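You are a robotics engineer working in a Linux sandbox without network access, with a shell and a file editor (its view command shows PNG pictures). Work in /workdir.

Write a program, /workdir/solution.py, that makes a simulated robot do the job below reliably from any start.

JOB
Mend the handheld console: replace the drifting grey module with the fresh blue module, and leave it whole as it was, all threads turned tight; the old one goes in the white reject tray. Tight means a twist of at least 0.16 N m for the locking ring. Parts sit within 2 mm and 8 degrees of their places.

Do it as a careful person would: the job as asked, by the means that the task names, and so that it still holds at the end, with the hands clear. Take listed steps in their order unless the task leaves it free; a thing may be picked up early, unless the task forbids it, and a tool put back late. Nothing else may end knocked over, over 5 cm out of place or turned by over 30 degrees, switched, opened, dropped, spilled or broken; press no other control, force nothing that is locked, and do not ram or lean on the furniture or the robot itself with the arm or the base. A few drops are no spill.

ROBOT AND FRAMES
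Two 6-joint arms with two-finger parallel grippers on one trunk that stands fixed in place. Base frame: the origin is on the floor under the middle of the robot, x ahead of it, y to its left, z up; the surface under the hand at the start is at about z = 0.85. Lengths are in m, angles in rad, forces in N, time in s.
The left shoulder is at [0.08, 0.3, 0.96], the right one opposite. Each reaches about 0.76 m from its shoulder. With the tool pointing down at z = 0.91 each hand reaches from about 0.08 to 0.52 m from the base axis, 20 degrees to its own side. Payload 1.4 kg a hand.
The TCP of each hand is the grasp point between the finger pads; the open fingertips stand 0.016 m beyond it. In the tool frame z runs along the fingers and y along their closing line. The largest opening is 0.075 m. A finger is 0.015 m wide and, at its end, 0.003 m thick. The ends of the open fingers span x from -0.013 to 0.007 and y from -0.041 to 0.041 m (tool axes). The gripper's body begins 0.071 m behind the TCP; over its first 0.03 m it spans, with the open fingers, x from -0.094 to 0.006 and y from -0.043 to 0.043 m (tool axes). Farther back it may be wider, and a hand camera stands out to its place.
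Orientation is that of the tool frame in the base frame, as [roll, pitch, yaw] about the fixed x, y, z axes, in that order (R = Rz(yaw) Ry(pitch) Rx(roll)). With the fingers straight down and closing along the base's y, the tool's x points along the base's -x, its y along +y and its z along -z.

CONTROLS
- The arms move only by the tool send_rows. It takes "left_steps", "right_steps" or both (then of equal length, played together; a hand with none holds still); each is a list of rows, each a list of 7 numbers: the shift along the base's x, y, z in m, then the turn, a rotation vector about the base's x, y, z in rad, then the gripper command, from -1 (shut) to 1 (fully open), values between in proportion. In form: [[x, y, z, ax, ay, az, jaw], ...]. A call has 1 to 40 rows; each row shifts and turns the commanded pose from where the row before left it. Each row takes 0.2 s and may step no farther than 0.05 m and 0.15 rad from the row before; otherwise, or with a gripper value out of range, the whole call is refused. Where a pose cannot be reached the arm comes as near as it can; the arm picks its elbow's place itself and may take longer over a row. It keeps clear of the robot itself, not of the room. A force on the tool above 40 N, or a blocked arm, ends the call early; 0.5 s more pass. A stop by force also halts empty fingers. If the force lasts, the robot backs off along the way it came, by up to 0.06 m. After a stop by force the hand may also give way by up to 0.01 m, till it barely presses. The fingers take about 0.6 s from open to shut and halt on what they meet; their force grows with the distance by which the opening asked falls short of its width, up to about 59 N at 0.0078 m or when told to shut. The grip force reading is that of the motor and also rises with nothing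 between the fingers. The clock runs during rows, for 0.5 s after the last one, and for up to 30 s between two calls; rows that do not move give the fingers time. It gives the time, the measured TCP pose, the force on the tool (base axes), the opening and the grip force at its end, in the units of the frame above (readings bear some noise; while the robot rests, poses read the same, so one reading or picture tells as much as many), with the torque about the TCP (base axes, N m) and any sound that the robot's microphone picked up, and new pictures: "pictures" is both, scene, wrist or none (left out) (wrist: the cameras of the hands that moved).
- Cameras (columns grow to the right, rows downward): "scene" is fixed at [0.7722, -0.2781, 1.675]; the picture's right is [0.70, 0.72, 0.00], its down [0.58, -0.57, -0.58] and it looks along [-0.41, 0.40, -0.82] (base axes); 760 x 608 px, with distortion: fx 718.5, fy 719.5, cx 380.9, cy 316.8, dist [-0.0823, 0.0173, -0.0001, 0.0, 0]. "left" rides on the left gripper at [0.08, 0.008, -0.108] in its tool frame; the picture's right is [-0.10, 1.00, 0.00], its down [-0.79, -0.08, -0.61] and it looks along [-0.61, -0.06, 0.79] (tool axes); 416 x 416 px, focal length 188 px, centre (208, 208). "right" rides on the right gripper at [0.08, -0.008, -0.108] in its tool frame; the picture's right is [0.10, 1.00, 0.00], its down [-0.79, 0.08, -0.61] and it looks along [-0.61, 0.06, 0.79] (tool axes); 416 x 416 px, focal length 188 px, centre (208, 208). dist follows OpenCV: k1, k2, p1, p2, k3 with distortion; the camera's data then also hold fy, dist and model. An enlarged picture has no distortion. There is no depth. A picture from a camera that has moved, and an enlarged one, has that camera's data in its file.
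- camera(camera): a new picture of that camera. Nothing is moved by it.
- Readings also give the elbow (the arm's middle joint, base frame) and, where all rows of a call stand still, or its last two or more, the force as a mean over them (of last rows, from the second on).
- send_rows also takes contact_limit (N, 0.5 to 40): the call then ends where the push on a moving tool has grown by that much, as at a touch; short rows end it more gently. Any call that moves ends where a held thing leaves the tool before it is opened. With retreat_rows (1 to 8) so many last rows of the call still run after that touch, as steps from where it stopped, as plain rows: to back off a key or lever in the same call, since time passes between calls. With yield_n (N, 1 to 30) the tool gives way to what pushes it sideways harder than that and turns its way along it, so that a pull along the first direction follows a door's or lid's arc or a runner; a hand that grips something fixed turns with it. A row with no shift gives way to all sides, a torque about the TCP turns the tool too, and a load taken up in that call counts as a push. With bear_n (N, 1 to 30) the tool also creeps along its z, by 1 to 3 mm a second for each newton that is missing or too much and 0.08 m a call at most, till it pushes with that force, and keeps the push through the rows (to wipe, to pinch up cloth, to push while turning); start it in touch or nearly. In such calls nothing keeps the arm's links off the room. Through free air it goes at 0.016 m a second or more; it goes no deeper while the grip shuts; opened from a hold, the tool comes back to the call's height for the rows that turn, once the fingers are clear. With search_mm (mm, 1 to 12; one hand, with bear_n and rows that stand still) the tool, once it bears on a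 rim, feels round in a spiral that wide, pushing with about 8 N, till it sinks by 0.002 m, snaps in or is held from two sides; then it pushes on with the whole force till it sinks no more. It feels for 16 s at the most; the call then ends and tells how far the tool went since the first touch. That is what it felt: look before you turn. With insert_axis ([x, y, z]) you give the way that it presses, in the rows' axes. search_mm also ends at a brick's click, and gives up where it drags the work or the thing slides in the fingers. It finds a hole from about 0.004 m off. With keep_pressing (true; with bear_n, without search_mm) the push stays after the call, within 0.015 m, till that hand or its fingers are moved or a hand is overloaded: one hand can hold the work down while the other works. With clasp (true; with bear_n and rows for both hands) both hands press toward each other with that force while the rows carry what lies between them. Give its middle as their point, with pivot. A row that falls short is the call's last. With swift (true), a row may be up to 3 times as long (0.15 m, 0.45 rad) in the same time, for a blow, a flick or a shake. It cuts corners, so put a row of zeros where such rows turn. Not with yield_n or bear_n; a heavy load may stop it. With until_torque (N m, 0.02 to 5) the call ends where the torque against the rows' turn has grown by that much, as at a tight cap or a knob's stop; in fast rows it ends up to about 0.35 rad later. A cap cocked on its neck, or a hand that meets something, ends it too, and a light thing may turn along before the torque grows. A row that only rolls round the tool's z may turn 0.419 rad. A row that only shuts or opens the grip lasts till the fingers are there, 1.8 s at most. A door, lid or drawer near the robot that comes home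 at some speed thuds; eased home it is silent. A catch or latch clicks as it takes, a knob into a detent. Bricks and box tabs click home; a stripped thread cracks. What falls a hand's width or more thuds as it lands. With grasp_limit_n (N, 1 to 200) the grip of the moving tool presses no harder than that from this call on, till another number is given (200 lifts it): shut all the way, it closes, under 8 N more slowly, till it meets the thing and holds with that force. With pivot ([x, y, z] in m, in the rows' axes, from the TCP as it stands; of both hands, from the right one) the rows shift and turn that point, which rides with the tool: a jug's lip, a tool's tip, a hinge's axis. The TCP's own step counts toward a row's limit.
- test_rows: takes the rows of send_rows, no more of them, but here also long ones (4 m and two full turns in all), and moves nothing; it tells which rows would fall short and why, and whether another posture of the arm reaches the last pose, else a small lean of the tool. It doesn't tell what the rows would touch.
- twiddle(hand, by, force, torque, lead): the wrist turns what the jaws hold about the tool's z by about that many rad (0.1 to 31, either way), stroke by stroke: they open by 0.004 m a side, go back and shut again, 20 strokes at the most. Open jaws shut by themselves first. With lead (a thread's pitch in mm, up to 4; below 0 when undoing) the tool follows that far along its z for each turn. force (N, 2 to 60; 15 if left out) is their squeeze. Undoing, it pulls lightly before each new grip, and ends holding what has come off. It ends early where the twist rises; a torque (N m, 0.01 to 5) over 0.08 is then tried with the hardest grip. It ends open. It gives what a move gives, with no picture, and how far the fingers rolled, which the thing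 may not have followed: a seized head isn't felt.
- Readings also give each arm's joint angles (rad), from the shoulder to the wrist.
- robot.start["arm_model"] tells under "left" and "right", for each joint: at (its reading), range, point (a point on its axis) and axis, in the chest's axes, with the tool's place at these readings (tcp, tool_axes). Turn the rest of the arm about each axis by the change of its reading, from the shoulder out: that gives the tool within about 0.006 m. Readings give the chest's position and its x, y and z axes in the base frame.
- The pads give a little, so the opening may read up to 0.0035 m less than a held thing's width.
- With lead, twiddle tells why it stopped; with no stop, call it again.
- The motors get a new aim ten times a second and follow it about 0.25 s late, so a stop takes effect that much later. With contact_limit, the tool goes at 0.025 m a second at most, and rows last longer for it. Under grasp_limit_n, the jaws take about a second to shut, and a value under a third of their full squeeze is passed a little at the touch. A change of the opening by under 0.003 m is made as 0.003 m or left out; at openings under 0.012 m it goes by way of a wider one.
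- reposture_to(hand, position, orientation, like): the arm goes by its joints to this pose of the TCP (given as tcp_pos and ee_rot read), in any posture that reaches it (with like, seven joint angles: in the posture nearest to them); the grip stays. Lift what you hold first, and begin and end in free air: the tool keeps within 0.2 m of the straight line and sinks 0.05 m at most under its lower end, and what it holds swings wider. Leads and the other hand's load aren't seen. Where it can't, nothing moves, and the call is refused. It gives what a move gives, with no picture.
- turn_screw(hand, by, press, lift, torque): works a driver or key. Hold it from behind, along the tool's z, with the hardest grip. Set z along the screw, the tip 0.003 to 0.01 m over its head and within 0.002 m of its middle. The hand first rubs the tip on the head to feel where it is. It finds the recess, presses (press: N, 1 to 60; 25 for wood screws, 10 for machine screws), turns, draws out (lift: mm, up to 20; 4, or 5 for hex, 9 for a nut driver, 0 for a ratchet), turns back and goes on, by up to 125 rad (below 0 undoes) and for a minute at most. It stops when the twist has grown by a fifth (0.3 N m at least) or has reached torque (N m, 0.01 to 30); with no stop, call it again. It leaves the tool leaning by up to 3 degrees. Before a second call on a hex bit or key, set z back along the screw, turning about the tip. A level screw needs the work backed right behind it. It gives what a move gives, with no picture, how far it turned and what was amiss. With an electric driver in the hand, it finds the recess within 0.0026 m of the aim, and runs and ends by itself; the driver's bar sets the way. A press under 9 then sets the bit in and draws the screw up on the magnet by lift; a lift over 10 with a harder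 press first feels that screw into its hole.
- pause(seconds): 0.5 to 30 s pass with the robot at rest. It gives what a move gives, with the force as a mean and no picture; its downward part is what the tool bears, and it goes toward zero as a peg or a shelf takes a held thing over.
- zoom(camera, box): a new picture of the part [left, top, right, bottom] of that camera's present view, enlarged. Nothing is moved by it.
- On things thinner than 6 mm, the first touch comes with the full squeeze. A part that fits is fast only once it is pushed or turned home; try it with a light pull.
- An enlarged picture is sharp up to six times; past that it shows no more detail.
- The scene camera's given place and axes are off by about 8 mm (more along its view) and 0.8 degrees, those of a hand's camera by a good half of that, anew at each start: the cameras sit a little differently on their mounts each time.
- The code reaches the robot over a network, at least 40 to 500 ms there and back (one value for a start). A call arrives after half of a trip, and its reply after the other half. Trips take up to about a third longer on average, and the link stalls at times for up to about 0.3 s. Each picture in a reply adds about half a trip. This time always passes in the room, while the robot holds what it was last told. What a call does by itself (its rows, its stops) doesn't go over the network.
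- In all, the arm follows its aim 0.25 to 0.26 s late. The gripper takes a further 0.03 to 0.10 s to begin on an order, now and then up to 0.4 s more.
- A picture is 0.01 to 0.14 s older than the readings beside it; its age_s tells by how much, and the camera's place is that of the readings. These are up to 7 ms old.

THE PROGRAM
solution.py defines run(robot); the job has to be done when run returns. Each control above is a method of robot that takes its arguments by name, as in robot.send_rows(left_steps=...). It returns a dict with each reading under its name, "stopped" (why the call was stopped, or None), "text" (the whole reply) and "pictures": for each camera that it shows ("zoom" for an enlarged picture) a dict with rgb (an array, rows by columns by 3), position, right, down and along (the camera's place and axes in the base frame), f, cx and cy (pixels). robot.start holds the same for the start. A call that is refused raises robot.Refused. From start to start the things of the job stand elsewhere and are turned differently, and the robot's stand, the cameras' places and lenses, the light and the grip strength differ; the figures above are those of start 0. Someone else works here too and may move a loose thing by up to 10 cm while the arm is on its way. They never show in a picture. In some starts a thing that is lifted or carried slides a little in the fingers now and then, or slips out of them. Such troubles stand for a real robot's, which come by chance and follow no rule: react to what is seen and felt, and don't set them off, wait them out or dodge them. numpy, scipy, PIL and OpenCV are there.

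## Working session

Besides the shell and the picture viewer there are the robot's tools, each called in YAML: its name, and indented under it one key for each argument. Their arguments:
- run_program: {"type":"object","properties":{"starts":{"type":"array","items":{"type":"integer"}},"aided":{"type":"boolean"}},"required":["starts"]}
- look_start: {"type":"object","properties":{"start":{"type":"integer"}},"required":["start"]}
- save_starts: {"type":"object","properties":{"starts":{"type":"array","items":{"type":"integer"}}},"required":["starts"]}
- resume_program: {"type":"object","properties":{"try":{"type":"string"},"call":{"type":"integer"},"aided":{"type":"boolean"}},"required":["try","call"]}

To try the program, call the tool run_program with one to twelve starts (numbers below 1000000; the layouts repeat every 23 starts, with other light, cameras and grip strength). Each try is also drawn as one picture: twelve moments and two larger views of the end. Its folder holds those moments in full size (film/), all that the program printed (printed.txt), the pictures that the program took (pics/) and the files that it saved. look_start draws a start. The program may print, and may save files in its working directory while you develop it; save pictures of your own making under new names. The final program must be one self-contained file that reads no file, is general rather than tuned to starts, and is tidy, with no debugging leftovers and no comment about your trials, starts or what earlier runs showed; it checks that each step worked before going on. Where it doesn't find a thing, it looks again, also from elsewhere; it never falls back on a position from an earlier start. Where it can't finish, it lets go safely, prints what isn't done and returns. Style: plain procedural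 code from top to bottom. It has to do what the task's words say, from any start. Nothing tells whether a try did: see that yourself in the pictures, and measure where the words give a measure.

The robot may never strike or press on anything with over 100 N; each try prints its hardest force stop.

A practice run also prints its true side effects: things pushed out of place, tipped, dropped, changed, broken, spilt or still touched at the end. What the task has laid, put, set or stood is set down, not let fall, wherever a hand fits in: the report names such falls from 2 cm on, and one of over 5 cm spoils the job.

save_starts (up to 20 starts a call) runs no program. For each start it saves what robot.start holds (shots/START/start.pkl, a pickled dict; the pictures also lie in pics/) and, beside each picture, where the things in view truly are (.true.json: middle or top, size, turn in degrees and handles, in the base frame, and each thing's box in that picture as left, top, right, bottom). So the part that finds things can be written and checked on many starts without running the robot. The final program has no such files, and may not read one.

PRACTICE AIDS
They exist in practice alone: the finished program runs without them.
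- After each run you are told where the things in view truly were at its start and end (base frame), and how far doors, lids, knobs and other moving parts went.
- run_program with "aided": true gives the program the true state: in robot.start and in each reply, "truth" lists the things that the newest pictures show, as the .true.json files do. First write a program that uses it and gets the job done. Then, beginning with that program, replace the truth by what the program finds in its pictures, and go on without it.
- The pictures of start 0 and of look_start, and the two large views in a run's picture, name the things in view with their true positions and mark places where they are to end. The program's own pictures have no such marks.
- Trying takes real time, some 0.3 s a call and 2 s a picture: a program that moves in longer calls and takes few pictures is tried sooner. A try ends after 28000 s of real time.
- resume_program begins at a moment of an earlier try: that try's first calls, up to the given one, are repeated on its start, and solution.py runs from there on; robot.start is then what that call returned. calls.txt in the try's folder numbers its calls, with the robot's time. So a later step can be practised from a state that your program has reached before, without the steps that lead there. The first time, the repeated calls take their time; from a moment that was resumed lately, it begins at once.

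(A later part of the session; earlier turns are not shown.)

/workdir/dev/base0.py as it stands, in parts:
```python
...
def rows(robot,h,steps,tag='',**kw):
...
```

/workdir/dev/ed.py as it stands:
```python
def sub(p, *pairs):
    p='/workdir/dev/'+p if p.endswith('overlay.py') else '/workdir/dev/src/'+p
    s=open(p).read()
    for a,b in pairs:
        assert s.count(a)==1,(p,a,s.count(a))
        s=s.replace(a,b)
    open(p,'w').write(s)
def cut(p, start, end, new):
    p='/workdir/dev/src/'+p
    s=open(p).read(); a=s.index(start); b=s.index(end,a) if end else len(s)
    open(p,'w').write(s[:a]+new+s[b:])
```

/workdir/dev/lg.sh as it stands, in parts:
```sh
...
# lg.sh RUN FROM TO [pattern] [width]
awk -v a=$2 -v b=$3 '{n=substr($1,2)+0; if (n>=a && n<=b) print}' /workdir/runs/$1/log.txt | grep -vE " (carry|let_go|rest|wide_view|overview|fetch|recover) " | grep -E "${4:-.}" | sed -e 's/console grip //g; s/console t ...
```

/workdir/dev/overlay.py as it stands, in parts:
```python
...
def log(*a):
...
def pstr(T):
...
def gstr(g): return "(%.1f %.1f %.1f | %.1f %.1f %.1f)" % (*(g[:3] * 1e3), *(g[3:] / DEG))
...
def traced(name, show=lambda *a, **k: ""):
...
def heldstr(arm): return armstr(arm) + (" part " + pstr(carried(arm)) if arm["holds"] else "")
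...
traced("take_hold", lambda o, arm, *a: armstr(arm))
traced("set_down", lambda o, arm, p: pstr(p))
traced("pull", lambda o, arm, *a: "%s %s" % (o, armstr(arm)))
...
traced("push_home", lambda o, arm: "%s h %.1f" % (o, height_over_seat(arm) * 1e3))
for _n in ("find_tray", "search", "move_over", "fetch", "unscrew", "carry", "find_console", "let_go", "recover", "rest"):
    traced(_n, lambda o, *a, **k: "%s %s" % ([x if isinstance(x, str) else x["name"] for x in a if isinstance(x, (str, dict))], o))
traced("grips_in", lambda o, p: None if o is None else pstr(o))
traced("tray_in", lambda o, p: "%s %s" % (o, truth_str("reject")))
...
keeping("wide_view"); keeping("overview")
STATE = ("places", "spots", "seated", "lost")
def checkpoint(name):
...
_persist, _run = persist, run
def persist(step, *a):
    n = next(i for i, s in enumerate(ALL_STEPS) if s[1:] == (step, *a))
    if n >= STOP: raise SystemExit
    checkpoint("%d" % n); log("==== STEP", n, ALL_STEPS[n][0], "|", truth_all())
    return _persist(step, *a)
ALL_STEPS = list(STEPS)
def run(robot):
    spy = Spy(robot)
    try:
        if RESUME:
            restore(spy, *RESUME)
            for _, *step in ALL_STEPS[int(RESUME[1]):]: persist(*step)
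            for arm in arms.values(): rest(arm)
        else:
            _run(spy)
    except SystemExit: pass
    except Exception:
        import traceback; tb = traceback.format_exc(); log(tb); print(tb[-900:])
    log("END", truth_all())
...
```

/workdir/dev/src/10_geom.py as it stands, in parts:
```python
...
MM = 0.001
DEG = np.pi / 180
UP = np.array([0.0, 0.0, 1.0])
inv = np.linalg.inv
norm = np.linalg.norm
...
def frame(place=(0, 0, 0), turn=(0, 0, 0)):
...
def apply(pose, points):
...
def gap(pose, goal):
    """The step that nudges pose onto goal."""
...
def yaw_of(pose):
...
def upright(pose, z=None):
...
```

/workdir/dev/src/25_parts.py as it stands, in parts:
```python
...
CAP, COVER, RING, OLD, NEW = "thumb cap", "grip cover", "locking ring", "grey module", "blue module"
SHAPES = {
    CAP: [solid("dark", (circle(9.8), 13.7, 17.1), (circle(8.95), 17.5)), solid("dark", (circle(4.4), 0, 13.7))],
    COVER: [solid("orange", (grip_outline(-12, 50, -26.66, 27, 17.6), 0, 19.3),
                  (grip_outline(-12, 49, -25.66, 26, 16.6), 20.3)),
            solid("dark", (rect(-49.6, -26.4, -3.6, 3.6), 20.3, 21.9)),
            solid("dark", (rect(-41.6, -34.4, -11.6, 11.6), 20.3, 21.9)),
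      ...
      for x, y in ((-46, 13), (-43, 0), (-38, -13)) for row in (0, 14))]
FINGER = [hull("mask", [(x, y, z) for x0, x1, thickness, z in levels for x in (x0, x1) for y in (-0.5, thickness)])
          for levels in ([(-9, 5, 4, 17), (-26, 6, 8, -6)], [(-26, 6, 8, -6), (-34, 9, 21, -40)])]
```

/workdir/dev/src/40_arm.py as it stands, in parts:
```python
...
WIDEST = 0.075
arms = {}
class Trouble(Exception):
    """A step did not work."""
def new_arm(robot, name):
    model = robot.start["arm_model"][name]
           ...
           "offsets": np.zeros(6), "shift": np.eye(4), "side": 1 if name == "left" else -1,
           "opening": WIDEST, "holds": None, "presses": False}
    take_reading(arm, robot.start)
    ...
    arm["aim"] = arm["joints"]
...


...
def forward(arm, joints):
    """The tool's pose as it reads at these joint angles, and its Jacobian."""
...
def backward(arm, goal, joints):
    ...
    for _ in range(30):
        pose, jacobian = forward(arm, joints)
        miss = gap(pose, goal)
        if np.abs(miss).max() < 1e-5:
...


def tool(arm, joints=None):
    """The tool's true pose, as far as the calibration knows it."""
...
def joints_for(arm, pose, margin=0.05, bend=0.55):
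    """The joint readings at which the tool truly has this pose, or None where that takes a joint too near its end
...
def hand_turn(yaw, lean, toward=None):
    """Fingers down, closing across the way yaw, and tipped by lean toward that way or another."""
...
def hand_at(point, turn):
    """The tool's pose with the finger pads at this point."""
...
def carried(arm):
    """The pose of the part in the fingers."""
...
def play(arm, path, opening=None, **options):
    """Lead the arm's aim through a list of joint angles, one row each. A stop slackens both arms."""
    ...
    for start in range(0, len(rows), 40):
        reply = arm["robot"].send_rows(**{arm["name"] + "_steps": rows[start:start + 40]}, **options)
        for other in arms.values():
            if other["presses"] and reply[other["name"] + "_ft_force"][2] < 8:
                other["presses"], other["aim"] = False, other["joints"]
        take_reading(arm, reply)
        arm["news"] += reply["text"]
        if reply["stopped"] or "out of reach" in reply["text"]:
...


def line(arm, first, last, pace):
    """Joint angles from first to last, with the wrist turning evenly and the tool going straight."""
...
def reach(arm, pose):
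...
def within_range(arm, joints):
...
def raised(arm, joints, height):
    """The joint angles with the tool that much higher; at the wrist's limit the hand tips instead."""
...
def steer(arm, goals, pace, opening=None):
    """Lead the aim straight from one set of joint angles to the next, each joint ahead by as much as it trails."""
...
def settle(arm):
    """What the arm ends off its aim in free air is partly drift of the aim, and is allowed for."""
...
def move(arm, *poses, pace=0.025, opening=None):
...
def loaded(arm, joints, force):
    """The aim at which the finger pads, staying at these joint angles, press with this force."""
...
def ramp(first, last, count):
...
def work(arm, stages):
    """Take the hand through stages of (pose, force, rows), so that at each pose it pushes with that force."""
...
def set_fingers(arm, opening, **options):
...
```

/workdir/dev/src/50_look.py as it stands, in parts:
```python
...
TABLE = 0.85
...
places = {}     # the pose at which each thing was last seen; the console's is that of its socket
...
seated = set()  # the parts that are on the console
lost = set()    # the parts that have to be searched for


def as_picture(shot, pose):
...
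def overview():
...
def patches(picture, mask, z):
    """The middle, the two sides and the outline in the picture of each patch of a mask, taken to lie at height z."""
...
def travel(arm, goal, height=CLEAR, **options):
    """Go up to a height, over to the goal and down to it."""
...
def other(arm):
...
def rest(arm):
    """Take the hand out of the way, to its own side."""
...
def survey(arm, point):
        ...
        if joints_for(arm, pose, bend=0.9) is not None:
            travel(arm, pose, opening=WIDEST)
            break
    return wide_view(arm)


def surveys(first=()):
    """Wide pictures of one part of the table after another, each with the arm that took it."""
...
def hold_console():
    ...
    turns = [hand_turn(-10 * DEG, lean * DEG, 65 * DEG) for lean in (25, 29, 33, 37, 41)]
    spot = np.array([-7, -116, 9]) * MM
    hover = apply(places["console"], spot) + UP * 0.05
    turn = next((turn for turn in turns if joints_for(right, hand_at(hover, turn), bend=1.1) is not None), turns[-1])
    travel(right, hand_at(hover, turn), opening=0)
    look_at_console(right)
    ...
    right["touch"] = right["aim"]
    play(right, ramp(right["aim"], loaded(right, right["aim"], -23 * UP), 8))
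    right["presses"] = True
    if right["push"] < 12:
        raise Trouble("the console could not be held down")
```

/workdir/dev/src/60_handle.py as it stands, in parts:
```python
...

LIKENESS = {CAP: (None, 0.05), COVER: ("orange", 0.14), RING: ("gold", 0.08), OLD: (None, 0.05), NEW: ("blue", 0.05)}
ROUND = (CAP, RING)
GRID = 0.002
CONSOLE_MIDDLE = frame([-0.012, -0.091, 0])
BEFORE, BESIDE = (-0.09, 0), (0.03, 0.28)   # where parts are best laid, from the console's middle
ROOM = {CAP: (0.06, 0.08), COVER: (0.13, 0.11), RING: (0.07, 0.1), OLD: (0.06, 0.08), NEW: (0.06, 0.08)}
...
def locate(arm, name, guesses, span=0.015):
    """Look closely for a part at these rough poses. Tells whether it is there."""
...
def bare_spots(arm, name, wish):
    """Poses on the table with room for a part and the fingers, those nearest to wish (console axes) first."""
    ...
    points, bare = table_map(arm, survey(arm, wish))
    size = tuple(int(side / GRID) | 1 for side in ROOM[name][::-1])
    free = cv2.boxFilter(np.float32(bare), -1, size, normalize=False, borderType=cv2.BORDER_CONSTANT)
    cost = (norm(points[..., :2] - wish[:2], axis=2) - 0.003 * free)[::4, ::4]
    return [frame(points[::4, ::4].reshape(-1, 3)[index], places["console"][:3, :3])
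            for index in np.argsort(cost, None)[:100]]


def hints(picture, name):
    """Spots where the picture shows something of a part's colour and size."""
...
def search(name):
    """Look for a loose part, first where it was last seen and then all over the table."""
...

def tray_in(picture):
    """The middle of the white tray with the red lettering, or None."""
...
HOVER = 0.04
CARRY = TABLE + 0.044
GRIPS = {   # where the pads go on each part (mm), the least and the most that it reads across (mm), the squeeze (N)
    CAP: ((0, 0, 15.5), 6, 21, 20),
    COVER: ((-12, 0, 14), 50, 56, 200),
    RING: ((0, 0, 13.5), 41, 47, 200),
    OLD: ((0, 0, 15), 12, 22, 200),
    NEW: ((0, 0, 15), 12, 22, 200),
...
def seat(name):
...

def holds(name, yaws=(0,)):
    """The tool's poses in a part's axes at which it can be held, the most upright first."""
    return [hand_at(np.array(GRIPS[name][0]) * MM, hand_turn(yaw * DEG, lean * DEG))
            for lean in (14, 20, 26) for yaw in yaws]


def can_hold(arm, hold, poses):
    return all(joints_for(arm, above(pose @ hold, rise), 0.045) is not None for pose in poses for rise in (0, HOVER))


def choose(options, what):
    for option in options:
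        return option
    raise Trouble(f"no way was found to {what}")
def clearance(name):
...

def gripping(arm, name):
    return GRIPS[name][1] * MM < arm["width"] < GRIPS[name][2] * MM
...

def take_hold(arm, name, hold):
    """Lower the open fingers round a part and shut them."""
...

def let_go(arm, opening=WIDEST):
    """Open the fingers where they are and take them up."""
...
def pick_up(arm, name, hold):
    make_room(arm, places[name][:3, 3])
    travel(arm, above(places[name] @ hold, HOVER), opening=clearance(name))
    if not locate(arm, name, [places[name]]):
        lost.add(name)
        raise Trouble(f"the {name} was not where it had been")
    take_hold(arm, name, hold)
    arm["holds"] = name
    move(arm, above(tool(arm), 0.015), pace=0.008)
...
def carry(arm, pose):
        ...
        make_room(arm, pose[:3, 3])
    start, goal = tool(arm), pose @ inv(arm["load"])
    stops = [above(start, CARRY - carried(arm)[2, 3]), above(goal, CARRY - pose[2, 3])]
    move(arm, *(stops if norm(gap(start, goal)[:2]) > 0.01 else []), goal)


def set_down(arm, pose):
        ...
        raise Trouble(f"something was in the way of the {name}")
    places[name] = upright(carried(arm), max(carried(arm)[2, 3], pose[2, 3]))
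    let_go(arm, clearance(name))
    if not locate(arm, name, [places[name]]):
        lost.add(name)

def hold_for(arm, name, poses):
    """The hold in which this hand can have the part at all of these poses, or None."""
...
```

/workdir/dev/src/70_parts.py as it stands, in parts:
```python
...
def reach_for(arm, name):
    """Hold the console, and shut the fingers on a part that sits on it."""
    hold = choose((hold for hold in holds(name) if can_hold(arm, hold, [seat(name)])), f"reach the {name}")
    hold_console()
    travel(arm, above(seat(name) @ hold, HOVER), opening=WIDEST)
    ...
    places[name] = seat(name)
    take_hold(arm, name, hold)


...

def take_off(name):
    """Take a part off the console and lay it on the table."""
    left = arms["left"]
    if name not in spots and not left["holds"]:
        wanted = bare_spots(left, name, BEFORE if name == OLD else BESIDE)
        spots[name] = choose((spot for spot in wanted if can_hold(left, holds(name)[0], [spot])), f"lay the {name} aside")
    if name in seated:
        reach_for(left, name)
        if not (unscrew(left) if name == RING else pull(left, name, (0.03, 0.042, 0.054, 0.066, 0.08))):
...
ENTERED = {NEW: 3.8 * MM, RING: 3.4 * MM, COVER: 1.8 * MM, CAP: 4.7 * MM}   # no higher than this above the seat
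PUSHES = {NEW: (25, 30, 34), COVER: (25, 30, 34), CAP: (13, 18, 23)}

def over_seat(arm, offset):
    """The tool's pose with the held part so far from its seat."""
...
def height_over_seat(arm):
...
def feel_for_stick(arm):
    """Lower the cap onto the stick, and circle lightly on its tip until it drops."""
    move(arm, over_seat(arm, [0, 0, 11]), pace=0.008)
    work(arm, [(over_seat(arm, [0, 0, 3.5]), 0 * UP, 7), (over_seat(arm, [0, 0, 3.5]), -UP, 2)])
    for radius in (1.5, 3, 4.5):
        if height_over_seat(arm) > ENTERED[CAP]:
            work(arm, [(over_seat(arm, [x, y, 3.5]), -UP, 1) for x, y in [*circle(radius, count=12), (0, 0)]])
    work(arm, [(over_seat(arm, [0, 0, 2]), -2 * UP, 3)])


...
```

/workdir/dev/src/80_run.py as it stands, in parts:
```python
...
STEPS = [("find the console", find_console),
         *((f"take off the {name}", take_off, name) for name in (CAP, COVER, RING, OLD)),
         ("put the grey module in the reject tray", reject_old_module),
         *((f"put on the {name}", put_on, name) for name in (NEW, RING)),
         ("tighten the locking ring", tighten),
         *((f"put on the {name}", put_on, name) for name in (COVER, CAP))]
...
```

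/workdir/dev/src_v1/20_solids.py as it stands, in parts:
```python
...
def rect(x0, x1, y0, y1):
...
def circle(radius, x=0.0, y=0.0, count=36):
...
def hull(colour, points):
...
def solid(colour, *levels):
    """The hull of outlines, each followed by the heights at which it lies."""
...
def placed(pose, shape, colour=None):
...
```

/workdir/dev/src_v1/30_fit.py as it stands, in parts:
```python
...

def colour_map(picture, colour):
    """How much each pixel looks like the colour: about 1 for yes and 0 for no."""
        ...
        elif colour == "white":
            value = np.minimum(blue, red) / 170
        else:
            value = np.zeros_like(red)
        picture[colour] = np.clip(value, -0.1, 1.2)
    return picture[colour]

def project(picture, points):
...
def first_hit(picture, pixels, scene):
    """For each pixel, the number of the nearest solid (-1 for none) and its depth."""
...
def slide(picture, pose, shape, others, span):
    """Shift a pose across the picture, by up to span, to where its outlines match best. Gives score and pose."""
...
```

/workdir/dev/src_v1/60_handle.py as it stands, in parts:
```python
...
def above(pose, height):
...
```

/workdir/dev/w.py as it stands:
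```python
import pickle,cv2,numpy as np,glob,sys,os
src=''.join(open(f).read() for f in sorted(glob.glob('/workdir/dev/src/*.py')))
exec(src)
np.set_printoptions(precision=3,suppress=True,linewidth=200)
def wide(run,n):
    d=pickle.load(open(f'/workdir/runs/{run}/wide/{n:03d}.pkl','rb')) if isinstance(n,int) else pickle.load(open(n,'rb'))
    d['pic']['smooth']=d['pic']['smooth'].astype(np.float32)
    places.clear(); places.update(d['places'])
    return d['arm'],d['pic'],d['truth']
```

View /tmp/p.png

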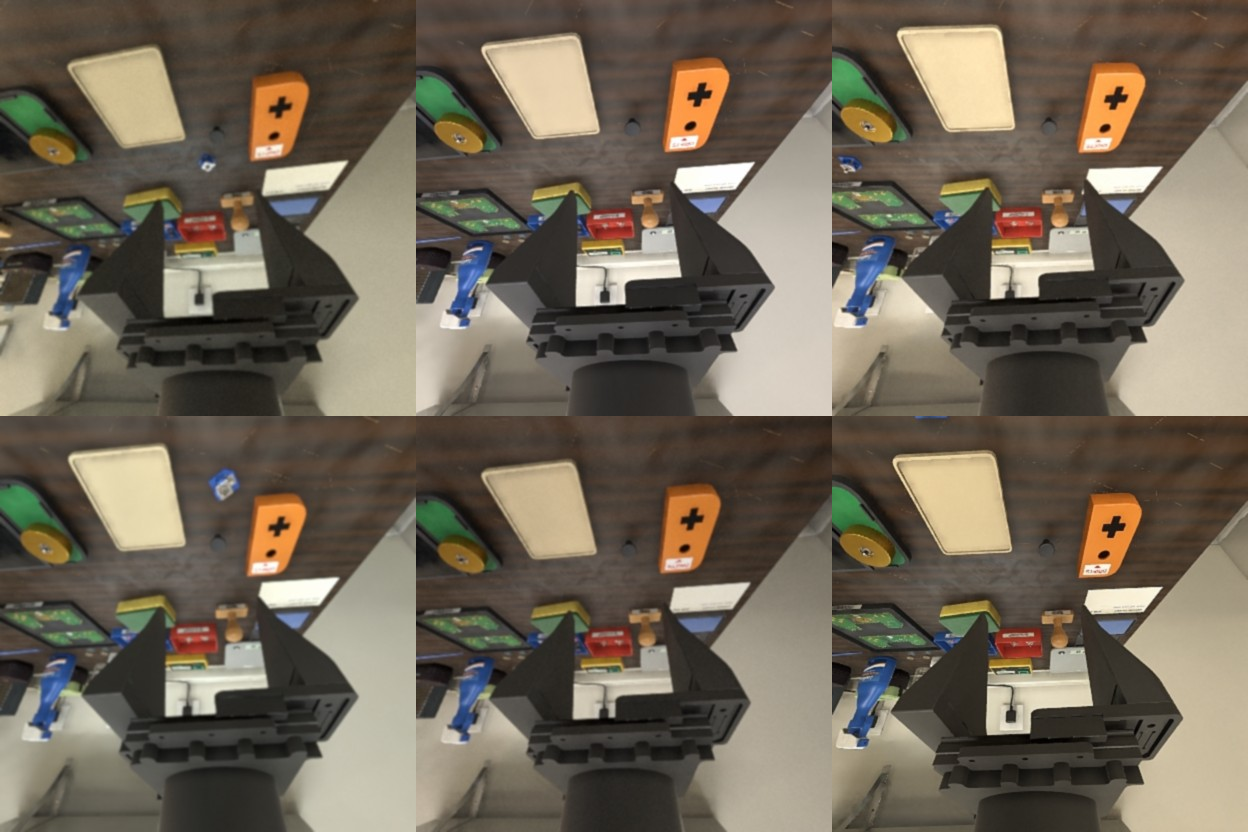

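```bash
cd /workdir; cp -r dev/src dev/src_042; cat > /tmp/e.py <<'E'
import sys; sys.path.insert(0,'/workdir/dev')
from ed import *
sub('40_arm.py',
('''    pose, jacobian = forward(arm, joints)
    return within_range(arm, joints + jacobian.T @''','''    pose, jacobian = forward(arm, joints + arm["offsets"])
    return within_range(arm, joints + jacobian.T @'''),
('''        reply = arm["robot"].send_rows(**{arm["name"] + "_steps": rows[start:start + 40]}, **options)
''','''        try:
            reply = arm["robot"].send_rows(**{arm["name"] + "_steps": rows[start:start + 40]}, **options)
        except arm["robot"].Refused as refusal:
            arm["aim"] = arm["joints"]
            raise Trouble(f"a move was refused ({refusal})")
'''),
('''"holds": None, "presses": False}''','''"holds": None, "presses": False, "force": 23}'''))
sub('50_look.py',
('''    spot = np.array([-7, -116, 9]) * MM
    hover = apply(places["console"], spot) + UP * 0.05
    turn = next((turn for turn in turns if joints_for(right, hand_at(hover, turn), bend=1.1) is not None), turns[-1])
''','''    spot = np.array([-12, -116, 9]) * MM
    hover = apply(places["console"], spot) + UP * 0.045
    turn = next((turn for turn in turns if joints_for(right, hand_at(hover, turn), bend=0.85) is not None), turns[-1])
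'''),
('''    play(right, ramp(right["aim"], loaded(right, right["aim"], -23 * UP), 8))
    right["presses"] = True
''','''    try:
        play(right, ramp(right["aim"], loaded(right, right["aim"], -right["force"] * UP), 8))
    except Trouble:   # the soft arm counts as blocked when it gives too far
        right["force"] = max(right["force"] - 2.5, 16)
        raise
    right["presses"] = True
'''),
('''lost = set()    # the parts that have to be searched for
''','''lost = set()    # the parts that have to be searched for
snags = []      # solids where the fingers met something unknown
'''))
sub('30_fit.py',
('''            value = np.minimum(blue, red) / 170
''','''            value = np.minimum(blue, red) / 170
        elif colour == "odd":
            around = cv2.medianBlur(np.uint8(red), int(picture["f"] / 10) * 2 + 1)
            value = np.abs(np.log((cv2.GaussianBlur(red, (0, 0), picture["f"] / 150) + 10) / (around + 10.0))) * 1.8
'''))
sub('25_parts.py',
('''FINGER = [''','''BODY = [solid("metal", (rect(-62, 38, -209, 27), -14, 20))]
FINGERTIP = np.array([(x, thickness, z) for x0, x1, thickness, z in ((-8, 4, 3, 16), (-17, 5, 5, 5), (-25, 5, 7, -6))
                      for x in np.linspace(x0, x1, 3)]) * MM
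FINGER = ['''))
sub('60_handle.py',
('''{CAP: (None, 0.05), COVER: ("orange", 0.14), RING: ("gold", 0.08), OLD: (None, 0.05),''','''{CAP: ("odd", 0.05), COVER: ("orange", 0.14), RING: ("gold", 0.08), OLD: ("odd", 0.05),'''),
('''BEFORE, BESIDE = (-0.09, 0), (0.03, 0.28) ''','''BEFORE, BESIDE = (-0.09, 0), (0, 0.28) '''),
('''    size = tuple(int(side / GRID) | 1 for side in ROOM[name][::-1])
    free = cv2.boxFilter(np.float32(bare), -1, size, normalize=False, borderType=cv2.BORDER_CONSTANT)
    cost = (norm(points[..., :2] - wish[:2], axis=2) - 0.003 * free)[::4, ::4]
''','''    cost = norm(points[..., :2] - wish[:2], axis=2)
    for extra, worth in ((0, 0.003), (0.05, 0.00015)):
        size = tuple(int((side + extra) / GRID) | 1 for side in ROOM[name][::-1])
        cost -= worth * cv2.boxFilter(np.float32(bare), -1, size, normalize=False, borderType=cv2.BORDER_CONSTANT)
'''),
('''np.argsort(cost, None)[:100]]''','''np.argsort(cost[::4, ::4], None)[:200]]'''))
cut('60_handle.py','def holds(','def choose(','''def holds(name, yaws=(0,)):
    """The tool's poses in a part's axes at which it can be held, the most upright first."""
    return [hand_at((np.array(GRIPS[name][0]) + [along, 0, 0]) * MM, hand_turn(yaw * DEG, lean * DEG))
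            for along in ((0, -25, 25) if name == COVER and len(yaws) > 1 else (0,))
            for lean in (14, 20, 26) for yaw in yaws]


def can_hold(arm, hold, poses, bend):
    return all(joints_for(arm, above(pose @ hold, rise), 0.045, bend) is not None
               for pose in poses for rise in (0, HOVER))


''')
cut('60_handle.py','def gripping(','def gripping(','''def fingertips(pose, opening):
    one = FINGERTIP + [0, opening / 2, 0]
    return apply(pose, one), apply(pose, one * [1, -1, 1])


def opening_at(name, pose):
    """The widest opening, or 0 for none, at which the fingers fit down round a loose part with the tool at pose."""
    others = placed(places["console"], BODY) + snags
    for key in set(places) & set(SHAPES) - seated - lost - {name}:
        others += placed(places[key], SHAPES[key])
    for opening in clearance(name) - np.array([0, 0.006, 0.011]):
        tips = np.vstack(fingertips(pose, opening))
        if all((tips @ piece["planes"][:, :3].T + piece["planes"][:, 3]).max(1).min() > 0.003 for piece in others):
            return opening
    return 0


''')
cut('60_handle.py','def take_hold(','def let_go(','''def take_hold(arm, name, hold, opening):
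    """Lower the open fingers round a part and shut them."""
    pose = places[name] @ hold
    move(arm, pose, pace=0.008, opening=opening)
    if gap(pose, tool(arm))[2] > 0.0035:
        move(arm, pose, pace=0.002)
    if gap(pose, tool(arm))[2] > 0.0045:
        if name not in seated:
            snags.extend(hull("mask", tips / MM + np.eye(3)[np.arange(9) % 3]) for tips in fingertips(pose, opening))
        raise Trouble(f"the fingers met something beside the {name}")
    set_fingers(arm, 0, grasp_limit_n=GRIPS[name][3])
    if not gripping(arm, name):
        raise Trouble(f"the fingers did not shut on the {name}")
    arm["load"] = inv(hold)
    snags.clear()


''')
sub('60_handle.py',
('''    travel(arm, above(places[name] @ hold, HOVER), opening=clearance(name))
    if not locate(arm, name, [places[name]]):
        lost.add(name)
        raise Trouble(f"the {name} was not where it had been")
    take_hold(arm, name, hold)
''','''    travel(arm, above(places[name] @ hold, HOVER), opening=WIDEST)
    if not locate(arm, name, [places[name]]):
        lost.add(name)
        raise Trouble(f"the {name} was not where it had been")
    opening = opening_at(name, places[name] @ hold) or clearance(name) - 0.011
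    set_fingers(arm, opening)
    take_hold(arm, name, hold, opening)
'''),
('''    start, goal = tool(arm), pose @ inv(arm["load"])
    stops = [above(start, CARRY - carried(arm)[2, 3]), above(goal, CARRY - pose[2, 3])]
    move(arm, *(stops if norm(gap(start, goal)[:2]) > 0.01 else []), goal)
''','''    goal, step = reach(arm, pose @ inv(arm["load"])), gap(carried(arm), pose)
    stops = [raised(arm, arm["joints"], CARRY - carried(arm)[2, 3]), raised(arm, goal, CARRY - pose[2, 3])]
    steer(arm, (stops if norm(step[:2]) > 0.01 or abs(step[5]) > 0.2 else []) + [goal], 0.025)
    settle(arm)
'''),
('''    places[name] = upright(carried(arm), max(carried(arm)[2, 3], pose[2, 3]))
    let_go(arm, clearance(name))
''','''    places[name] = upright(carried(arm), max(carried(arm)[2, 3], pose[2, 3]))
    let_go(arm, opening_at(name, tool(arm)) or clearance(name) - 0.011)
'''))
cut('60_handle.py','def hold_for(',None,'''def hold_for(arm, name, start, goal, yaws=(0,), bends=(1.0, 0.55)):
    """The hold in which this hand can take a loose part from one pose to another, or None."""
    return next((hold for bend in bends for hold in holds(name, yaws)
                 if opening_at(name, start @ hold) and can_hold(arm, hold, [start, goal], bend)), None)


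def ways_to_turn(name, taker, goal, spots):
    """The hand, hold and new pose by which a part can be laid so that the taker can bring it to the goal."""
    for spot in spots:
        for turn in (0, -30, 30, -60, 60, -85, 85):
            pose = frame(spot[:3, 3], UP * (yaw_of(goal) + turn * DEG))
            if hold_for(taker, name, pose, goal) is not None:
                for arm in (taker, other(taker)):
                    hold = hold_for(arm, name, places[name], pose, (0, 180) if name == COVER else (0, 180, 90, -90))
                    if hold is not None and opening_at(name, pose @ hold):
                        yield arm, hold, pose


def move_over(name, taker, goal):
    """Turn a part where it lies, or else lay it before the console, where both hands reach."""
    way = next(ways_to_turn(name, taker, goal, [places[name]]), None)
    way = way or next(ways_to_turn(name, taker, goal, bare_spots(taker, name, BEFORE)[::10]), None)
    if way is None:
        snags.clear()
        lost.add(name)
        raise Trouble(f"no way was found to move the {name}")
    pick_up(way[0], name, way[1])
    set_down(way[0], way[2])


def fetch(arm, name, goal):
    """Get a loose part into this hand, in a hold in which it can be brought to the goal."""
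    for _ in range(4):
        if name in lost:
            search(name)
            lost.discard(name)
        poses = [frame(places[name][:3, 3], UP * (yaw_of(goal) + turn * DEG)) for turn in (0, -30, 30, -60, 60, -85, 85)]
        for bend in (1.0, 0.55):
            for pose in poses if name in ROUND else [places[name]]:
                hold = hold_for(arm, name, pose, goal, bends=[bend])
                if hold is not None:
                    places[name] = pose
                    return pick_up(arm, name, hold)
        move_over(name, arm, goal)
    raise Trouble(f"the {name} could not be taken")


''')
sub('70_parts.py',
('''    hold = choose((hold for hold in holds(name) if can_hold(arm, hold, [seat(name)])), f"reach the {name}")
''','''    hold = choose((hold for bend in (1.0, 0.55) for hold in holds(name) if can_hold(arm, hold, [seat(name)], bend)),
                  f"reach the {name}")
'''),
('''    take_hold(arm, name, hold)
''','''    take_hold(arm, name, hold, clearance(name))
'''),
('''can_hold(left, holds(name)[0], [spot])), f"lay the {name} aside")''','''can_hold(left, holds(name)[0], [spot], 1.0)),
                             f"lay the {name} aside")'''),
('''    move(arm, over_seat(arm, [0, 0, 11]), pace=0.008)
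    work(arm, [(over_seat(arm, [0, 0, 3.5]), 0 * UP, 7), (over_seat(arm, [0, 0, 3.5]), -UP, 2)])
    for radius in (1.5, 3, 4.5):
        if height_over_seat(arm) > ENTERED[CAP]:
            work(arm, [(over_seat(arm, [x, y, 3.5]), -UP, 1) for x, y in [*circle(radius, count=12), (0, 0)]])
    work(arm, [(over_seat(arm, [0, 0, 2]), -2 * UP, 3)])
''','''    move(arm, over_seat(arm, [*STICK, 11]), pace=0.008)
    work(arm, [(over_seat(arm, [*STICK, 3.5]), 0 * UP, 7), (over_seat(arm, [*STICK, 3.5]), -UP, 2)])
    for radius in (1.5, 3, 4.5):
        if height_over_seat(arm) > ENTERED[CAP]:
            work(arm, [(over_seat(arm, [x, y, 3.5]), -UP, 1) for x, y in [*circle(radius, *STICK, 12), STICK]])
    work(arm, [(over_seat(arm, [*STICK, 2]), -2 * UP, 3)])
'''),
('''PUSHES = {''','''STICK = (-1.1, 0.4)   # where the stick stands in the cover's hole (mm)
PUSHES = {'''))
sub('overlay.py',('STATE = ("places", "spots", "seated", "lost")','STATE = ("places", "spots", "seated", "lost")'))
E
python3 /tmp/e.py; cat > /tmp/a.py <<'E'
exec(open('/workdir/dev/w.py').read())
ims=[]
for r in ('042_start9','042_start14','042_start3','042_start2','041_start1','038_start13'):
    f=[x for x in sorted(glob.glob(f'/workdir/runs/{r}/wide/*.pkl')) if 55<int(x[-7:-4])<70][0]
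    arm,pic,truth=wide(r,f)
    m=colour_map(pic,'odd')
    h=hints(pic,CAP)
    im=cv2.cvtColor(np.uint8(np.clip(m,0,1)*255),cv2.COLOR_GRAY2BGR)
    for s in h: cv2.circle(im,tuple(map(int,project(pic,s))),10,(0,0,255),1)
    cv2.circle(im,tuple(map(int,project(pic,places[CAP][:3,3]+UP*.012))),14,(0,255,0),1)
    print(r,len(h),min(norm(s-places[CAP][:3,3]) for s in h))
    ims.append(im)
cv2.imwrite('/tmp/p.png',np.vstack([np.hstack(ims[:3]),np.hstack(ims[3:6])]))
E
python3 /tmp/a.py
```

```text
042_start9 16 0.008627881372618612
042_start14 16 0.005424116456900034
042_start3 17 0.006809061686789607
042_start2 15 0.008951824741512647
041_start1 18 0.007247444942981264
038_start13 17 0.004739427199430359
```

View /tmp/p.png

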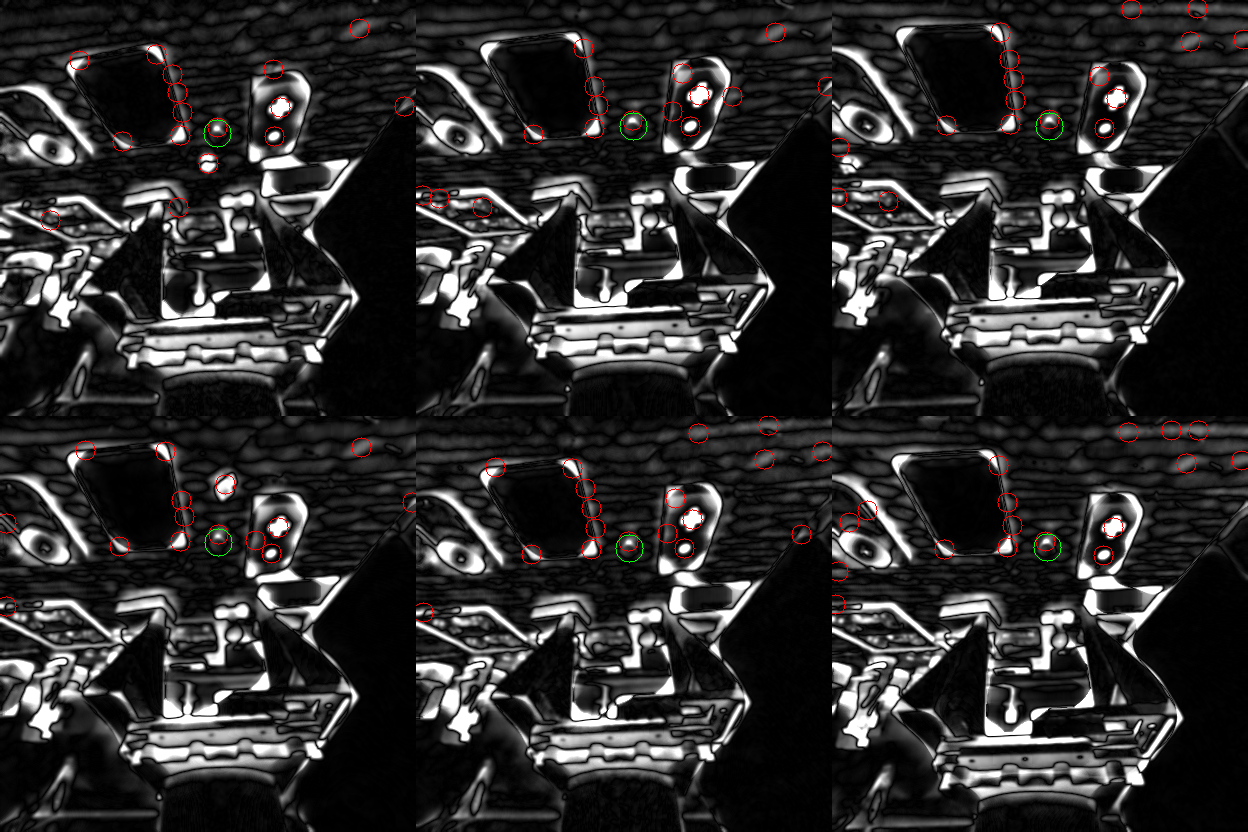

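```bash
cd /workdir; cat > /tmp/a.py <<'E'
exec(open('/workdir/dev/w.py').read())
import time
for f in sorted(glob.glob('/workdir/runs/04[12]*/wide/*.pkl')+glob.glob('/workdir/runs/038_start13/wide/*.pkl')):
    arm,pic,truth=wide(None,f)
    if arm is None: continue
    for name,key in ((CAP,'console thumb cap'),(OLD,'drifting grey module')):
        t=[o for o in truth if o['name']==key]
        if not t or t[0]['centre'][2]>0.868 or name not in places: continue
        p=np.array(t[0]['centre']); px=project(pic,p)
        if px.min()<10 or px[0]>406 or px[1]>190: continue
        t0=time.time()
        h=hints(pic,name)
        sc=[]
        for s in h:
            sc.append(max(slide(pic,frame([*s[:2],TABLE],UP*y*DEG),SHAPES[name],[],0.012)[0] for y in ([0] if name==CAP else range(0,360,30))))
        o=np.argsort(sc)[::-1]
        print(f[14:],name,len(h),' '.join('%.2f%s'%(sc[i],'*' if norm(h[i][:2]-p[:2])<.025 else '') for i in o[:6]),'%.1fs'%(time.time()-t0))
E
python3 /tmp/a.py
```

```text
038_start13/wide/050.pkl thumb cap 20 0.25 0.25 0.23* 0.22 0.20 0.20 0.2s
038_start13/wide/063.pkl thumb cap 17 0.25 0.24* 0.22 0.21 0.20 0.20 0.2s
038_start13/wide/143.pkl grey module 9 0.40* 0.28 0.25 0.23 0.22 0.21 0.8s
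038_start13/wide/147.pkl thumb cap 14 0.28 0.24* 0.18 0.15 0.15 0.14 0.2s
041_start1/wide/050.pkl thumb cap 13 0.29 0.26 0.25 0.25 0.18* 0.15 0.2s
041_start1/wide/063.pkl thumb cap 18 0.25 0.24 0.23 0.21 0.21 0.20 0.2s
041_start1/wide/135.pkl grey module 17 0.38* 0.30 0.30 0.29 0.28 0.26 1.4s
041_start1/wide/149.pkl grey module 9 0.36* 0.24 0.22 0.21 0.16 0.15 0.8s
041_start14/wide/050.pkl thumb cap 14 0.29 0.25 0.24 0.22 0.22 0.21* 0.2s
041_start14/wide/063.pkl thumb cap 13 0.23 0.23 0.22 0.21* 0.20 0.17 0.2s
041_start14/wide/147.pkl grey module 11 0.46 0.39* 0.26 0.26 0.22 0.19 0.9s
041_start14/wide/151.pkl grey module 7 0.42 0.36* 0.25 0.15 0.11 0.10 0.7s
042_start14/wide/050.pkl thumb cap 12 0.27 0.24 0.23 0.22* 0.18 0.17 0.2s
042_start14/wide/063.pkl thumb cap 16 0.23 0.23 0.23 0.22* 0.21 0.20 0.2s
042_start14/wide/147.pkl grey module 10 0.45 0.42* 0.29 0.25 0.23 0.20 0.9s
042_start14/wide/151.pkl grey module 11 0.43 0.34* 0.24 0.22 0.20 0.18 0.9s
042_start2/wide/050.pkl thumb cap 12 0.28 0.26 0.24 0.23 0.21 0.18 0.2s
042_start2/wide/063.pkl thumb cap 15 0.34 0.26 0.25 0.24 0.23 0.21 0.2s
042_start2/wide/155.pkl grey module 12 0.40* 0.27 0.25 0.24 0.22 0.20 1.0s
042_start2/wide/159.pkl thumb cap 14 0.28 0.25 0.22 0.20* 0.17 0.17 0.2s
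042_start3/wide/050.pkl thumb cap 13 0.26 0.23 0.22* 0.21 0.17 0.16 0.2s
042_start3/wide/063.pkl thumb cap 17 0.22 0.22 0.22 0.22 0.21* 0.21 0.2s
042_start3/wide/147.pkl grey module 18 0.35* 0.29 0.27 0.23 0.23 0.22 1.4s
042_start3/wide/152.pkl grey module 20 0.41* 0.36 0.32 0.24 0.21 0.20 1.5s
042_start5/wide/050.pkl thumb cap 14 0.33 0.29 0.26* 0.25 0.25 0.18 0.2s
042_start5/wide/063.pkl thumb cap 14 0.32 0.26 0.25* 0.25 0.22 0.21 0.2s
042_start5/wide/155.pkl grey module 7 0.36* 0.24 0.21 0.21 0.17 0.08 0.6s
042_start5/wide/159.pkl thumb cap 15 0.28 0.27 0.26 0.25 0.23* 0.22 0.2s
042_start5/wide/187.pkl thumb cap 18 0.26* 0.26 0.25 0.24 0.22 0.18 0.2s
042_start9/wide/050.pkl thumb cap 14 0.31 0.28 0.24 0.24 0.24 0.20 0.2s
042_start9/wide/063.pkl thumb cap 16 0.29 0.28 0.25 0.23 0.23 0.20 0.2s
042_start9/wide/155.pkl grey module 16 0.36* 0.32 0.32 0.29 0.26 0.21 1.3s
042_start9/wide/159.pkl thumb cap 17 0.32 0.28 0.27 0.25 0.24 0.22 0.2s
```

```bash
cd /workdir; cat > /tmp/e.py <<'E'
import sys; sys.path.insert(0,'/workdir/dev')
from ed import *
cut('30_fit.py','        elif colour == "odd":','        else:\n            value = np.zeros','''        elif colour == "dark spot":
            value = 3 * hollows(np.log(red + 10), picture["f"])
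        elif colour == "pale spot":
            value = 0.7 * hollows(-np.log(red + 10), picture["f"])
''')
sub('30_fit.py',('def colour_map(','''def hollows(image, focal):
    """By how much each pixel lies below its surroundings on every side."""
    image, half = cv2.GaussianBlur(image, (0, 0), focal / 150), int(focal / 12)
    bars = [cv2.line(np.zeros((2 * half + 1,) * 2, np.uint8), (half - x, half - y), (half + x, half + y), 1)
            for x, y in np.round(circle(half, count=16)[:8]).astype(int).tolist()]
    return np.min([cv2.morphologyEx(image, cv2.MORPH_CLOSE, bar) for bar in bars], axis=0) - image


def colour_map('''))
sub('60_handle.py',('CAP: ("odd", 0.05)','CAP: ("dark spot", 0.05)'),('OLD: ("odd", 0.05), NEW','OLD: ("pale spot", 0.05),\n            NEW'))
E
python3 /tmp/e.py; cat > /tmp/a.py <<'E'
exec(open('/workdir/dev/w.py').read())
import time
ims=[]
for f in sorted(glob.glob('/workdir/runs/04[12]*/wide/*.pkl')+glob.glob('/workdir/runs/038_start13/wide/*.pkl')):
    arm,pic,truth=wide(None,f)
    if arm is None: continue
    for name,key in ((CAP,'console thumb cap'),(OLD,'drifting grey module')):
        t=[o for o in truth if o['name']==key]
        if not t or t[0]['centre'][2]>0.868 or name not in places: continue
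        p=np.array(t[0]['centre']); px=project(pic,p)
        if px.min()<10 or px[0]>406 or px[1]>190: continue
        h=hints(pic,name); m=colour_map(pic,LIKENESS[name][0])
        sc=[cv2.dilate(m,np.ones((9,9)))[tuple(np.clip(project(pic,s),0,415).astype(int)[::-1])] for s in h]
        o=np.argsort(sc)[::-1]
        print(f[14:],name,len(h),' '.join('%.2f%s'%(sc[i],'*' if norm(h[i][:2]-p[:2])<.025 else '') for i in o[:8]), '| %.2f'%cv2.dilate(m,np.ones((15,15)))[tuple(px.astype(int)[::-1])])
E
python3 /tmp/a.py
```

```text
038_start13/wide/050.pkl thumb cap 16 1.20 1.20* 1.20 1.01 0.99 0.80 0.71 0.69 | 1.20
038_start13/wide/063.pkl thumb cap 19 1.20* 1.20 1.20 1.20 1.20 1.20 0.87 0.84 | 1.20
038_start13/wide/143.pkl grey module 2 0.50 0.43 | 0.05
038_start13/wide/147.pkl thumb cap 22 1.20 1.20 1.20 1.20 1.20 1.20 1.20 0.69 | 1.20
041_start1/wide/050.pkl thumb cap 12 1.20* 1.20 1.20 1.20 1.20 0.78 0.76 0.73 | 1.20
041_start1/wide/063.pkl thumb cap 14 1.20 1.20* 1.20 1.20 1.20 0.81 0.71 0.69 | 1.20
041_start1/wide/135.pkl grey module 5 0.49 0.43 0.43* 0.41 0.39 | 0.39
041_start1/wide/149.pkl grey module 4 0.57 0.52 0.46 0.45 | 0.03
041_start14/wide/050.pkl thumb cap 18 1.20 1.20 1.20 1.20* 1.20 0.74 0.70 0.70 | 1.20
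041_start14/wide/063.pkl thumb cap 22 1.20 1.20* 1.20 1.20 1.20 1.09 0.80 0.74 | 1.20
041_start14/wide/147.pkl grey module 5 0.54 0.52 0.45 0.44 0.39 | 0.04
041_start14/wide/151.pkl grey module 5 0.61 0.59 0.55 0.44 0.42 | 0.12
042_start14/wide/050.pkl thumb cap 18 1.20* 1.20 1.20 1.20 1.20 0.87 0.71 0.69 | 1.20
042_start14/wide/063.pkl thumb cap 19 1.20 1.20 1.20* 1.20 1.16 1.00 0.94 0.74 | 1.20
042_start14/wide/147.pkl grey module 6 0.54 0.51 0.49 0.44 0.44 0.41 | 0.06
042_start14/wide/151.pkl grey module 5 0.60 0.55 0.53 0.44 0.41 | 0.11
042_start2/wide/050.pkl thumb cap 12 1.20 1.20 1.20 1.20 1.20* 0.93 0.90 0.75 | 1.20
042_start2/wide/063.pkl thumb cap 12 1.20 1.20 1.20* 1.20 1.20 0.86 0.77 0.64 | 1.20
042_start2/wide/155.pkl grey module 2 0.55 0.42 | 0.03
042_start2/wide/159.pkl thumb cap 13 1.20 1.20 1.20 1.20* 1.20 1.20 1.20 1.13 | 1.20
042_start3/wide/050.pkl thumb cap 20 1.20 1.20 1.20* 1.20 1.20 0.89 0.77 0.75 | 1.20
042_start3/wide/063.pkl thumb cap 23 1.20 1.20 1.20 1.20* 1.20 1.20 1.20 1.05 | 1.20
042_start3/wide/147.pkl grey module 3 0.49 0.43 0.38 | 0.04
042_start3/wide/152.pkl grey module 1 0.44 | 0.04
042_start5/wide/050.pkl thumb cap 19 1.20 1.20 1.20 1.20 0.97* 0.94 0.89 0.82 | 0.39
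042_start5/wide/063.pkl thumb cap 22 1.20 1.20 1.20 1.20 1.20 1.20 1.13 0.93 | 0.38
042_start5/wide/155.pkl grey module 5 0.60 0.53 0.47 0.41 0.38 | 0.04
042_start5/wide/159.pkl thumb cap 25 1.20 1.20 1.20 1.20 1.20 1.19 1.09 0.98* | 0.41
042_start5/wide/187.pkl thumb cap 25 1.20* 1.20 1.20 1.20 1.20 1.10 1.10 1.03 | 0.40
042_start9/wide/050.pkl thumb cap 21 1.20 1.20 1.20 1.20* 1.16 1.01 0.80 0.79 | 0.17
042_start9/wide/063.pkl thumb cap 24 1.20 1.20 1.20 1.20* 1.20 0.87 0.84 0.82 | 0.21
042_start9/wide/155.pkl grey module 5 0.64 0.53 0.45 0.45 0.38 | 0.02
042_start9/wide/159.pkl thumb cap 22 1.20 1.20 1.20 1.20 1.08 1.06 0.98 0.91 | 0.04
```

```bash
cd /workdir; cat > /tmp/e.py <<'E'
import sys; sys.path.insert(0,'/workdir/dev')
from ed import *
cut('30_fit.py','        elif colour == "dark spot":','        else:\n            value = np.zeros','''        elif colour == "spot":
            value = np.maximum(1.8 * hollows(np.log(red + 10), picture["f"]),
                               0.7 * hollows(-np.log(red + 10), picture["f"]))
''')
sub('60_handle.py',('CAP: ("dark spot", 0.05)','CAP: ("spot", 0.05)'),('OLD: ("pale spot", 0.05),\n            NEW','OLD: ("spot", 0.05), NEW'))
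cut('60_handle.py','def hints(','def tray_in(','''def known_solids(but):
    """The console and the loose parts whose places are known."""
    loose = set(places) & set(SHAPES) - seated - lost - {but}
    return placed(places["console"], BODY) + [piece for name in loose for piece in placed(places[name], SHAPES[name])]


def hints(picture, name):
    """Spots where the picture shows something of a part's colour and size."""
    colour, size = LIKENESS[name]
    spots = [spot for spot, sides, _ in patches(picture, colour_map(picture, colour) > 0.35, TABLE + 0.006)
             if size / 10 < sides[1] < size and 0.2 < spot[0] < 0.62 and abs(spot[1]) < 0.55]
    if colour == "spot" and spots:
        free = first_hit(picture, project(picture, np.array(spots)), known_solids(name))[0] < 0
        blue = hints(picture, NEW)
        spots = [spot for spot, ok in zip(spots, free) if ok and all(norm(spot - other) > 0.022 for other in blue)]
    return spots


def search(name):
    """Look for a loose part, first where it was last seen and then all over the table."""
    last = places.get(name, places["console"])[:3, 3]
    first = [last] if name in places else sorted(hints(overview(), name), key=lambda spot: norm(spot - last))[:2]
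    for arm, picture in surveys(first):
        for spot in sorted(hints(picture, name), key=lambda spot: norm(spot - last))[:6]:
            turns = [0] if name in ROUND else range(0, 360, 12)
            if locate(arm, name, [frame([*spot[:2], TABLE], UP * turn * DEG) for turn in turns], 0.025):
                return lost.discard(name)
    raise Trouble(f"the {name} was not found")


''')
sub('60_handle.py',('''    others = placed(places["console"], BODY) + snags
    for key in set(places) & set(SHAPES) - seated - lost - {name}:
        others += placed(places[key], SHAPES[key])
''','''    others = known_solids(name) + snags
'''),('''            search(name)
            lost.discard(name)
''','''            search(name)
'''))
cut('80_run.py','def run(',None,'''def withdraw(arm):
    """Lay down what the hand still holds, and take the hand out of the way."""
    if arm["holds"]:
        set_down(arm, spot_for(arm, arm["holds"]))
    rest(arm)


def run(robot):
    arms.update(left=new_arm(robot, "left"), right=new_arm(robot, "right"))
    seated.update((CAP, COVER, RING, OLD))
    lost.add(NEW)
    for number, (_, *step) in enumerate(STEPS):
        try:
            persist(*step)
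        except Trouble as trouble:
            print(f"Stopped because {trouble}. Not done:", "; ".join(words for words, *_ in STEPS[number:]))
            break
    for arm in arms.values():
        try:
            persist(withdraw, arm)
        except Trouble as trouble:
            print(f"The {arm['name']} hand is not clear, because {trouble}.")
''')
sub('70_parts.py',('''    if name not in spots and not left["holds"]:
        wanted = bare_spots(left, name, BEFORE if name == OLD else BESIDE)
        spots[name] = choose((spot for spot in wanted if can_hold(left, holds(name)[0], [spot], 1.0)),
                             f"lay the {name} aside")
''','''    if name not in spots:
        spots[name] = spot_for(left, name)
'''),('def take_off(','''def spot_for(arm, name):
    """A bare spot where this hand can lay a part."""
    wanted = bare_spots(arm, name, BEFORE if name in (OLD, NEW) else BESIDE)
    return choose((spot for spot in wanted if can_hold(arm, holds(name)[0], [spot], 1.0)), f"lay the {name} aside")


def take_off('''))
sub('50_look.py',('''            travel(arm, pose, opening=WIDEST)
            break
''','''            travel(arm, pose, opening=None if arm["holds"] else WIDEST)
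            break
'''))
sub('overlay.py',('''    n = next(i for i, s in enumerate(ALL_STEPS) if s[1:] == (step, *a))
''','''    if step is withdraw: return _persist(step, *a)
    n = next(i for i, s in enumerate(ALL_STEPS) if s[1:] == (step, *a))
'''),('for arm in arms.values(): rest(arm)','for arm in arms.values(): persist(withdraw, arm)'),
('''traced("set_down",''','''traced("spot_for", lambda o, *a: pstr(o))
traced("set_down",'''),
('''"carry", "find_console",''','''"find_console",'''),
('''traced("grips_in",''','''traced("carry", lambda o, arm, p: heldstr(arm) + " err " + gstr(gap(p, carried(arm))))
traced("grips_in",'''))
E
python3 /tmp/e.py; cat > /tmp/a.py <<'E'
exec(open('/workdir/dev/w.py').read())
for f in sorted(glob.glob('/workdir/runs/04[12]*/wide/*.pkl')+glob.glob('/workdir/runs/038_start13/wide/*.pkl')):
    arm,pic,truth=wide(None,f)
    if arm is None: continue
    for name,key in ((CAP,'console thumb cap'),(OLD,'drifting grey module')):
        t=[o for o in truth if o['name']==key]
        if not t or t[0]['centre'][2]>0.868 or name not in places: continue
        p=np.array(t[0]['centre']); px=project(pic,p)
        if px.min()<10 or px[0]>406 or px[1]>190: continue
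        h=hints(pic,name)
        print(f[14:],name,len(h),np.sort([round(norm(s[:2]-p[:2])*1e3) for s in h])[:9])
E
python3 /tmp/a.py; sed -i 's/(carry|let_go/(let_go/' dev/lg.sh; dev/build.sh dev/full.py
```

```text
038_start13/wide/050.pkl thumb cap 5 [  1  89 149 193 351]
038_start13/wide/063.pkl thumb cap 5 [  0  88 150 194 351]
038_start13/wide/143.pkl grey module 6 [  2 142 171 183 243 567]
038_start13/wide/147.pkl thumb cap 4 [  5 146 184 406]
041_start1/wide/050.pkl thumb cap 5 [ 11  96 136 177 403]
041_start1/wide/063.pkl thumb cap 4 [ 11  96 177 405]
041_start1/wide/135.pkl grey module 3 [ 10 139 300]
041_start1/wide/149.pkl grey module 3 [  4 131 172]
041_start14/wide/050.pkl thumb cap 9 [  7  96 141 153 173 191 333 345 409]
041_start14/wide/063.pkl thumb cap 10 [  7 144 144 155 173 191 335 346 411]
041_start14/wide/147.pkl grey module 6 [  3  82 132 163 221 395]
041_start14/wide/151.pkl grey module 4 [  3 198 672 676]
042_start14/wide/050.pkl thumb cap 5 [  7 153 181 336 410]
042_start14/wide/063.pkl thumb cap 7 [  7  91 142 151 180 336 410]
042_start14/wide/147.pkl grey module 5 [  3  83 132 222 404]
042_start14/wide/151.pkl grey module 6 [  3 195 236 579 647 672]
042_start2/wide/050.pkl thumb cap 6 [  7  82 171 187 343 407]
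042_start2/wide/063.pkl thumb cap 5 [  6  83 178 187 406]
042_start2/wide/155.pkl grey module 4 [  7 141 164 246]
042_start2/wide/159.pkl thumb cap 2 [  5 427]
042_start3/wide/050.pkl thumb cap 8 [  1  88 143 151 193 303 332 347]
042_start3/wide/063.pkl thumb cap 9 [  1  89 142 145 150 189 302 339 344]
042_start3/wide/147.pkl grey module 6 [  6  78  81 137 165 207]
042_start3/wide/152.pkl grey module 8 [  9 173 188 190 193 381 414 447]
042_start5/wide/050.pkl thumb cap 8 [  9  54 173 191 204 208 429 472]
042_start5/wide/063.pkl thumb cap 7 [ 10  53  70 191 201 207 427]
042_start5/wide/155.pkl grey module 7 [  2  87  87 131 222 394 628]
042_start5/wide/159.pkl thumb cap 6 [ 10 183 204 217 353 420]
042_start5/wide/187.pkl thumb cap 7 [ 10  41  65  86 184 201 214]
042_start9/wide/050.pkl thumb cap 12 [ 19 119 125 134 151 169 169 179 245]
042_start9/wide/063.pkl thumb cap 12 [ 19 122 123 134 154 167 171 181 244]
042_start9/wide/155.pkl grey module 6 [ 12  72 120 178 391 591]
042_start9/wide/159.pkl thumb cap 12 [ 20  93  95 125 125 129 142 158 167]
1552 solution.py
```

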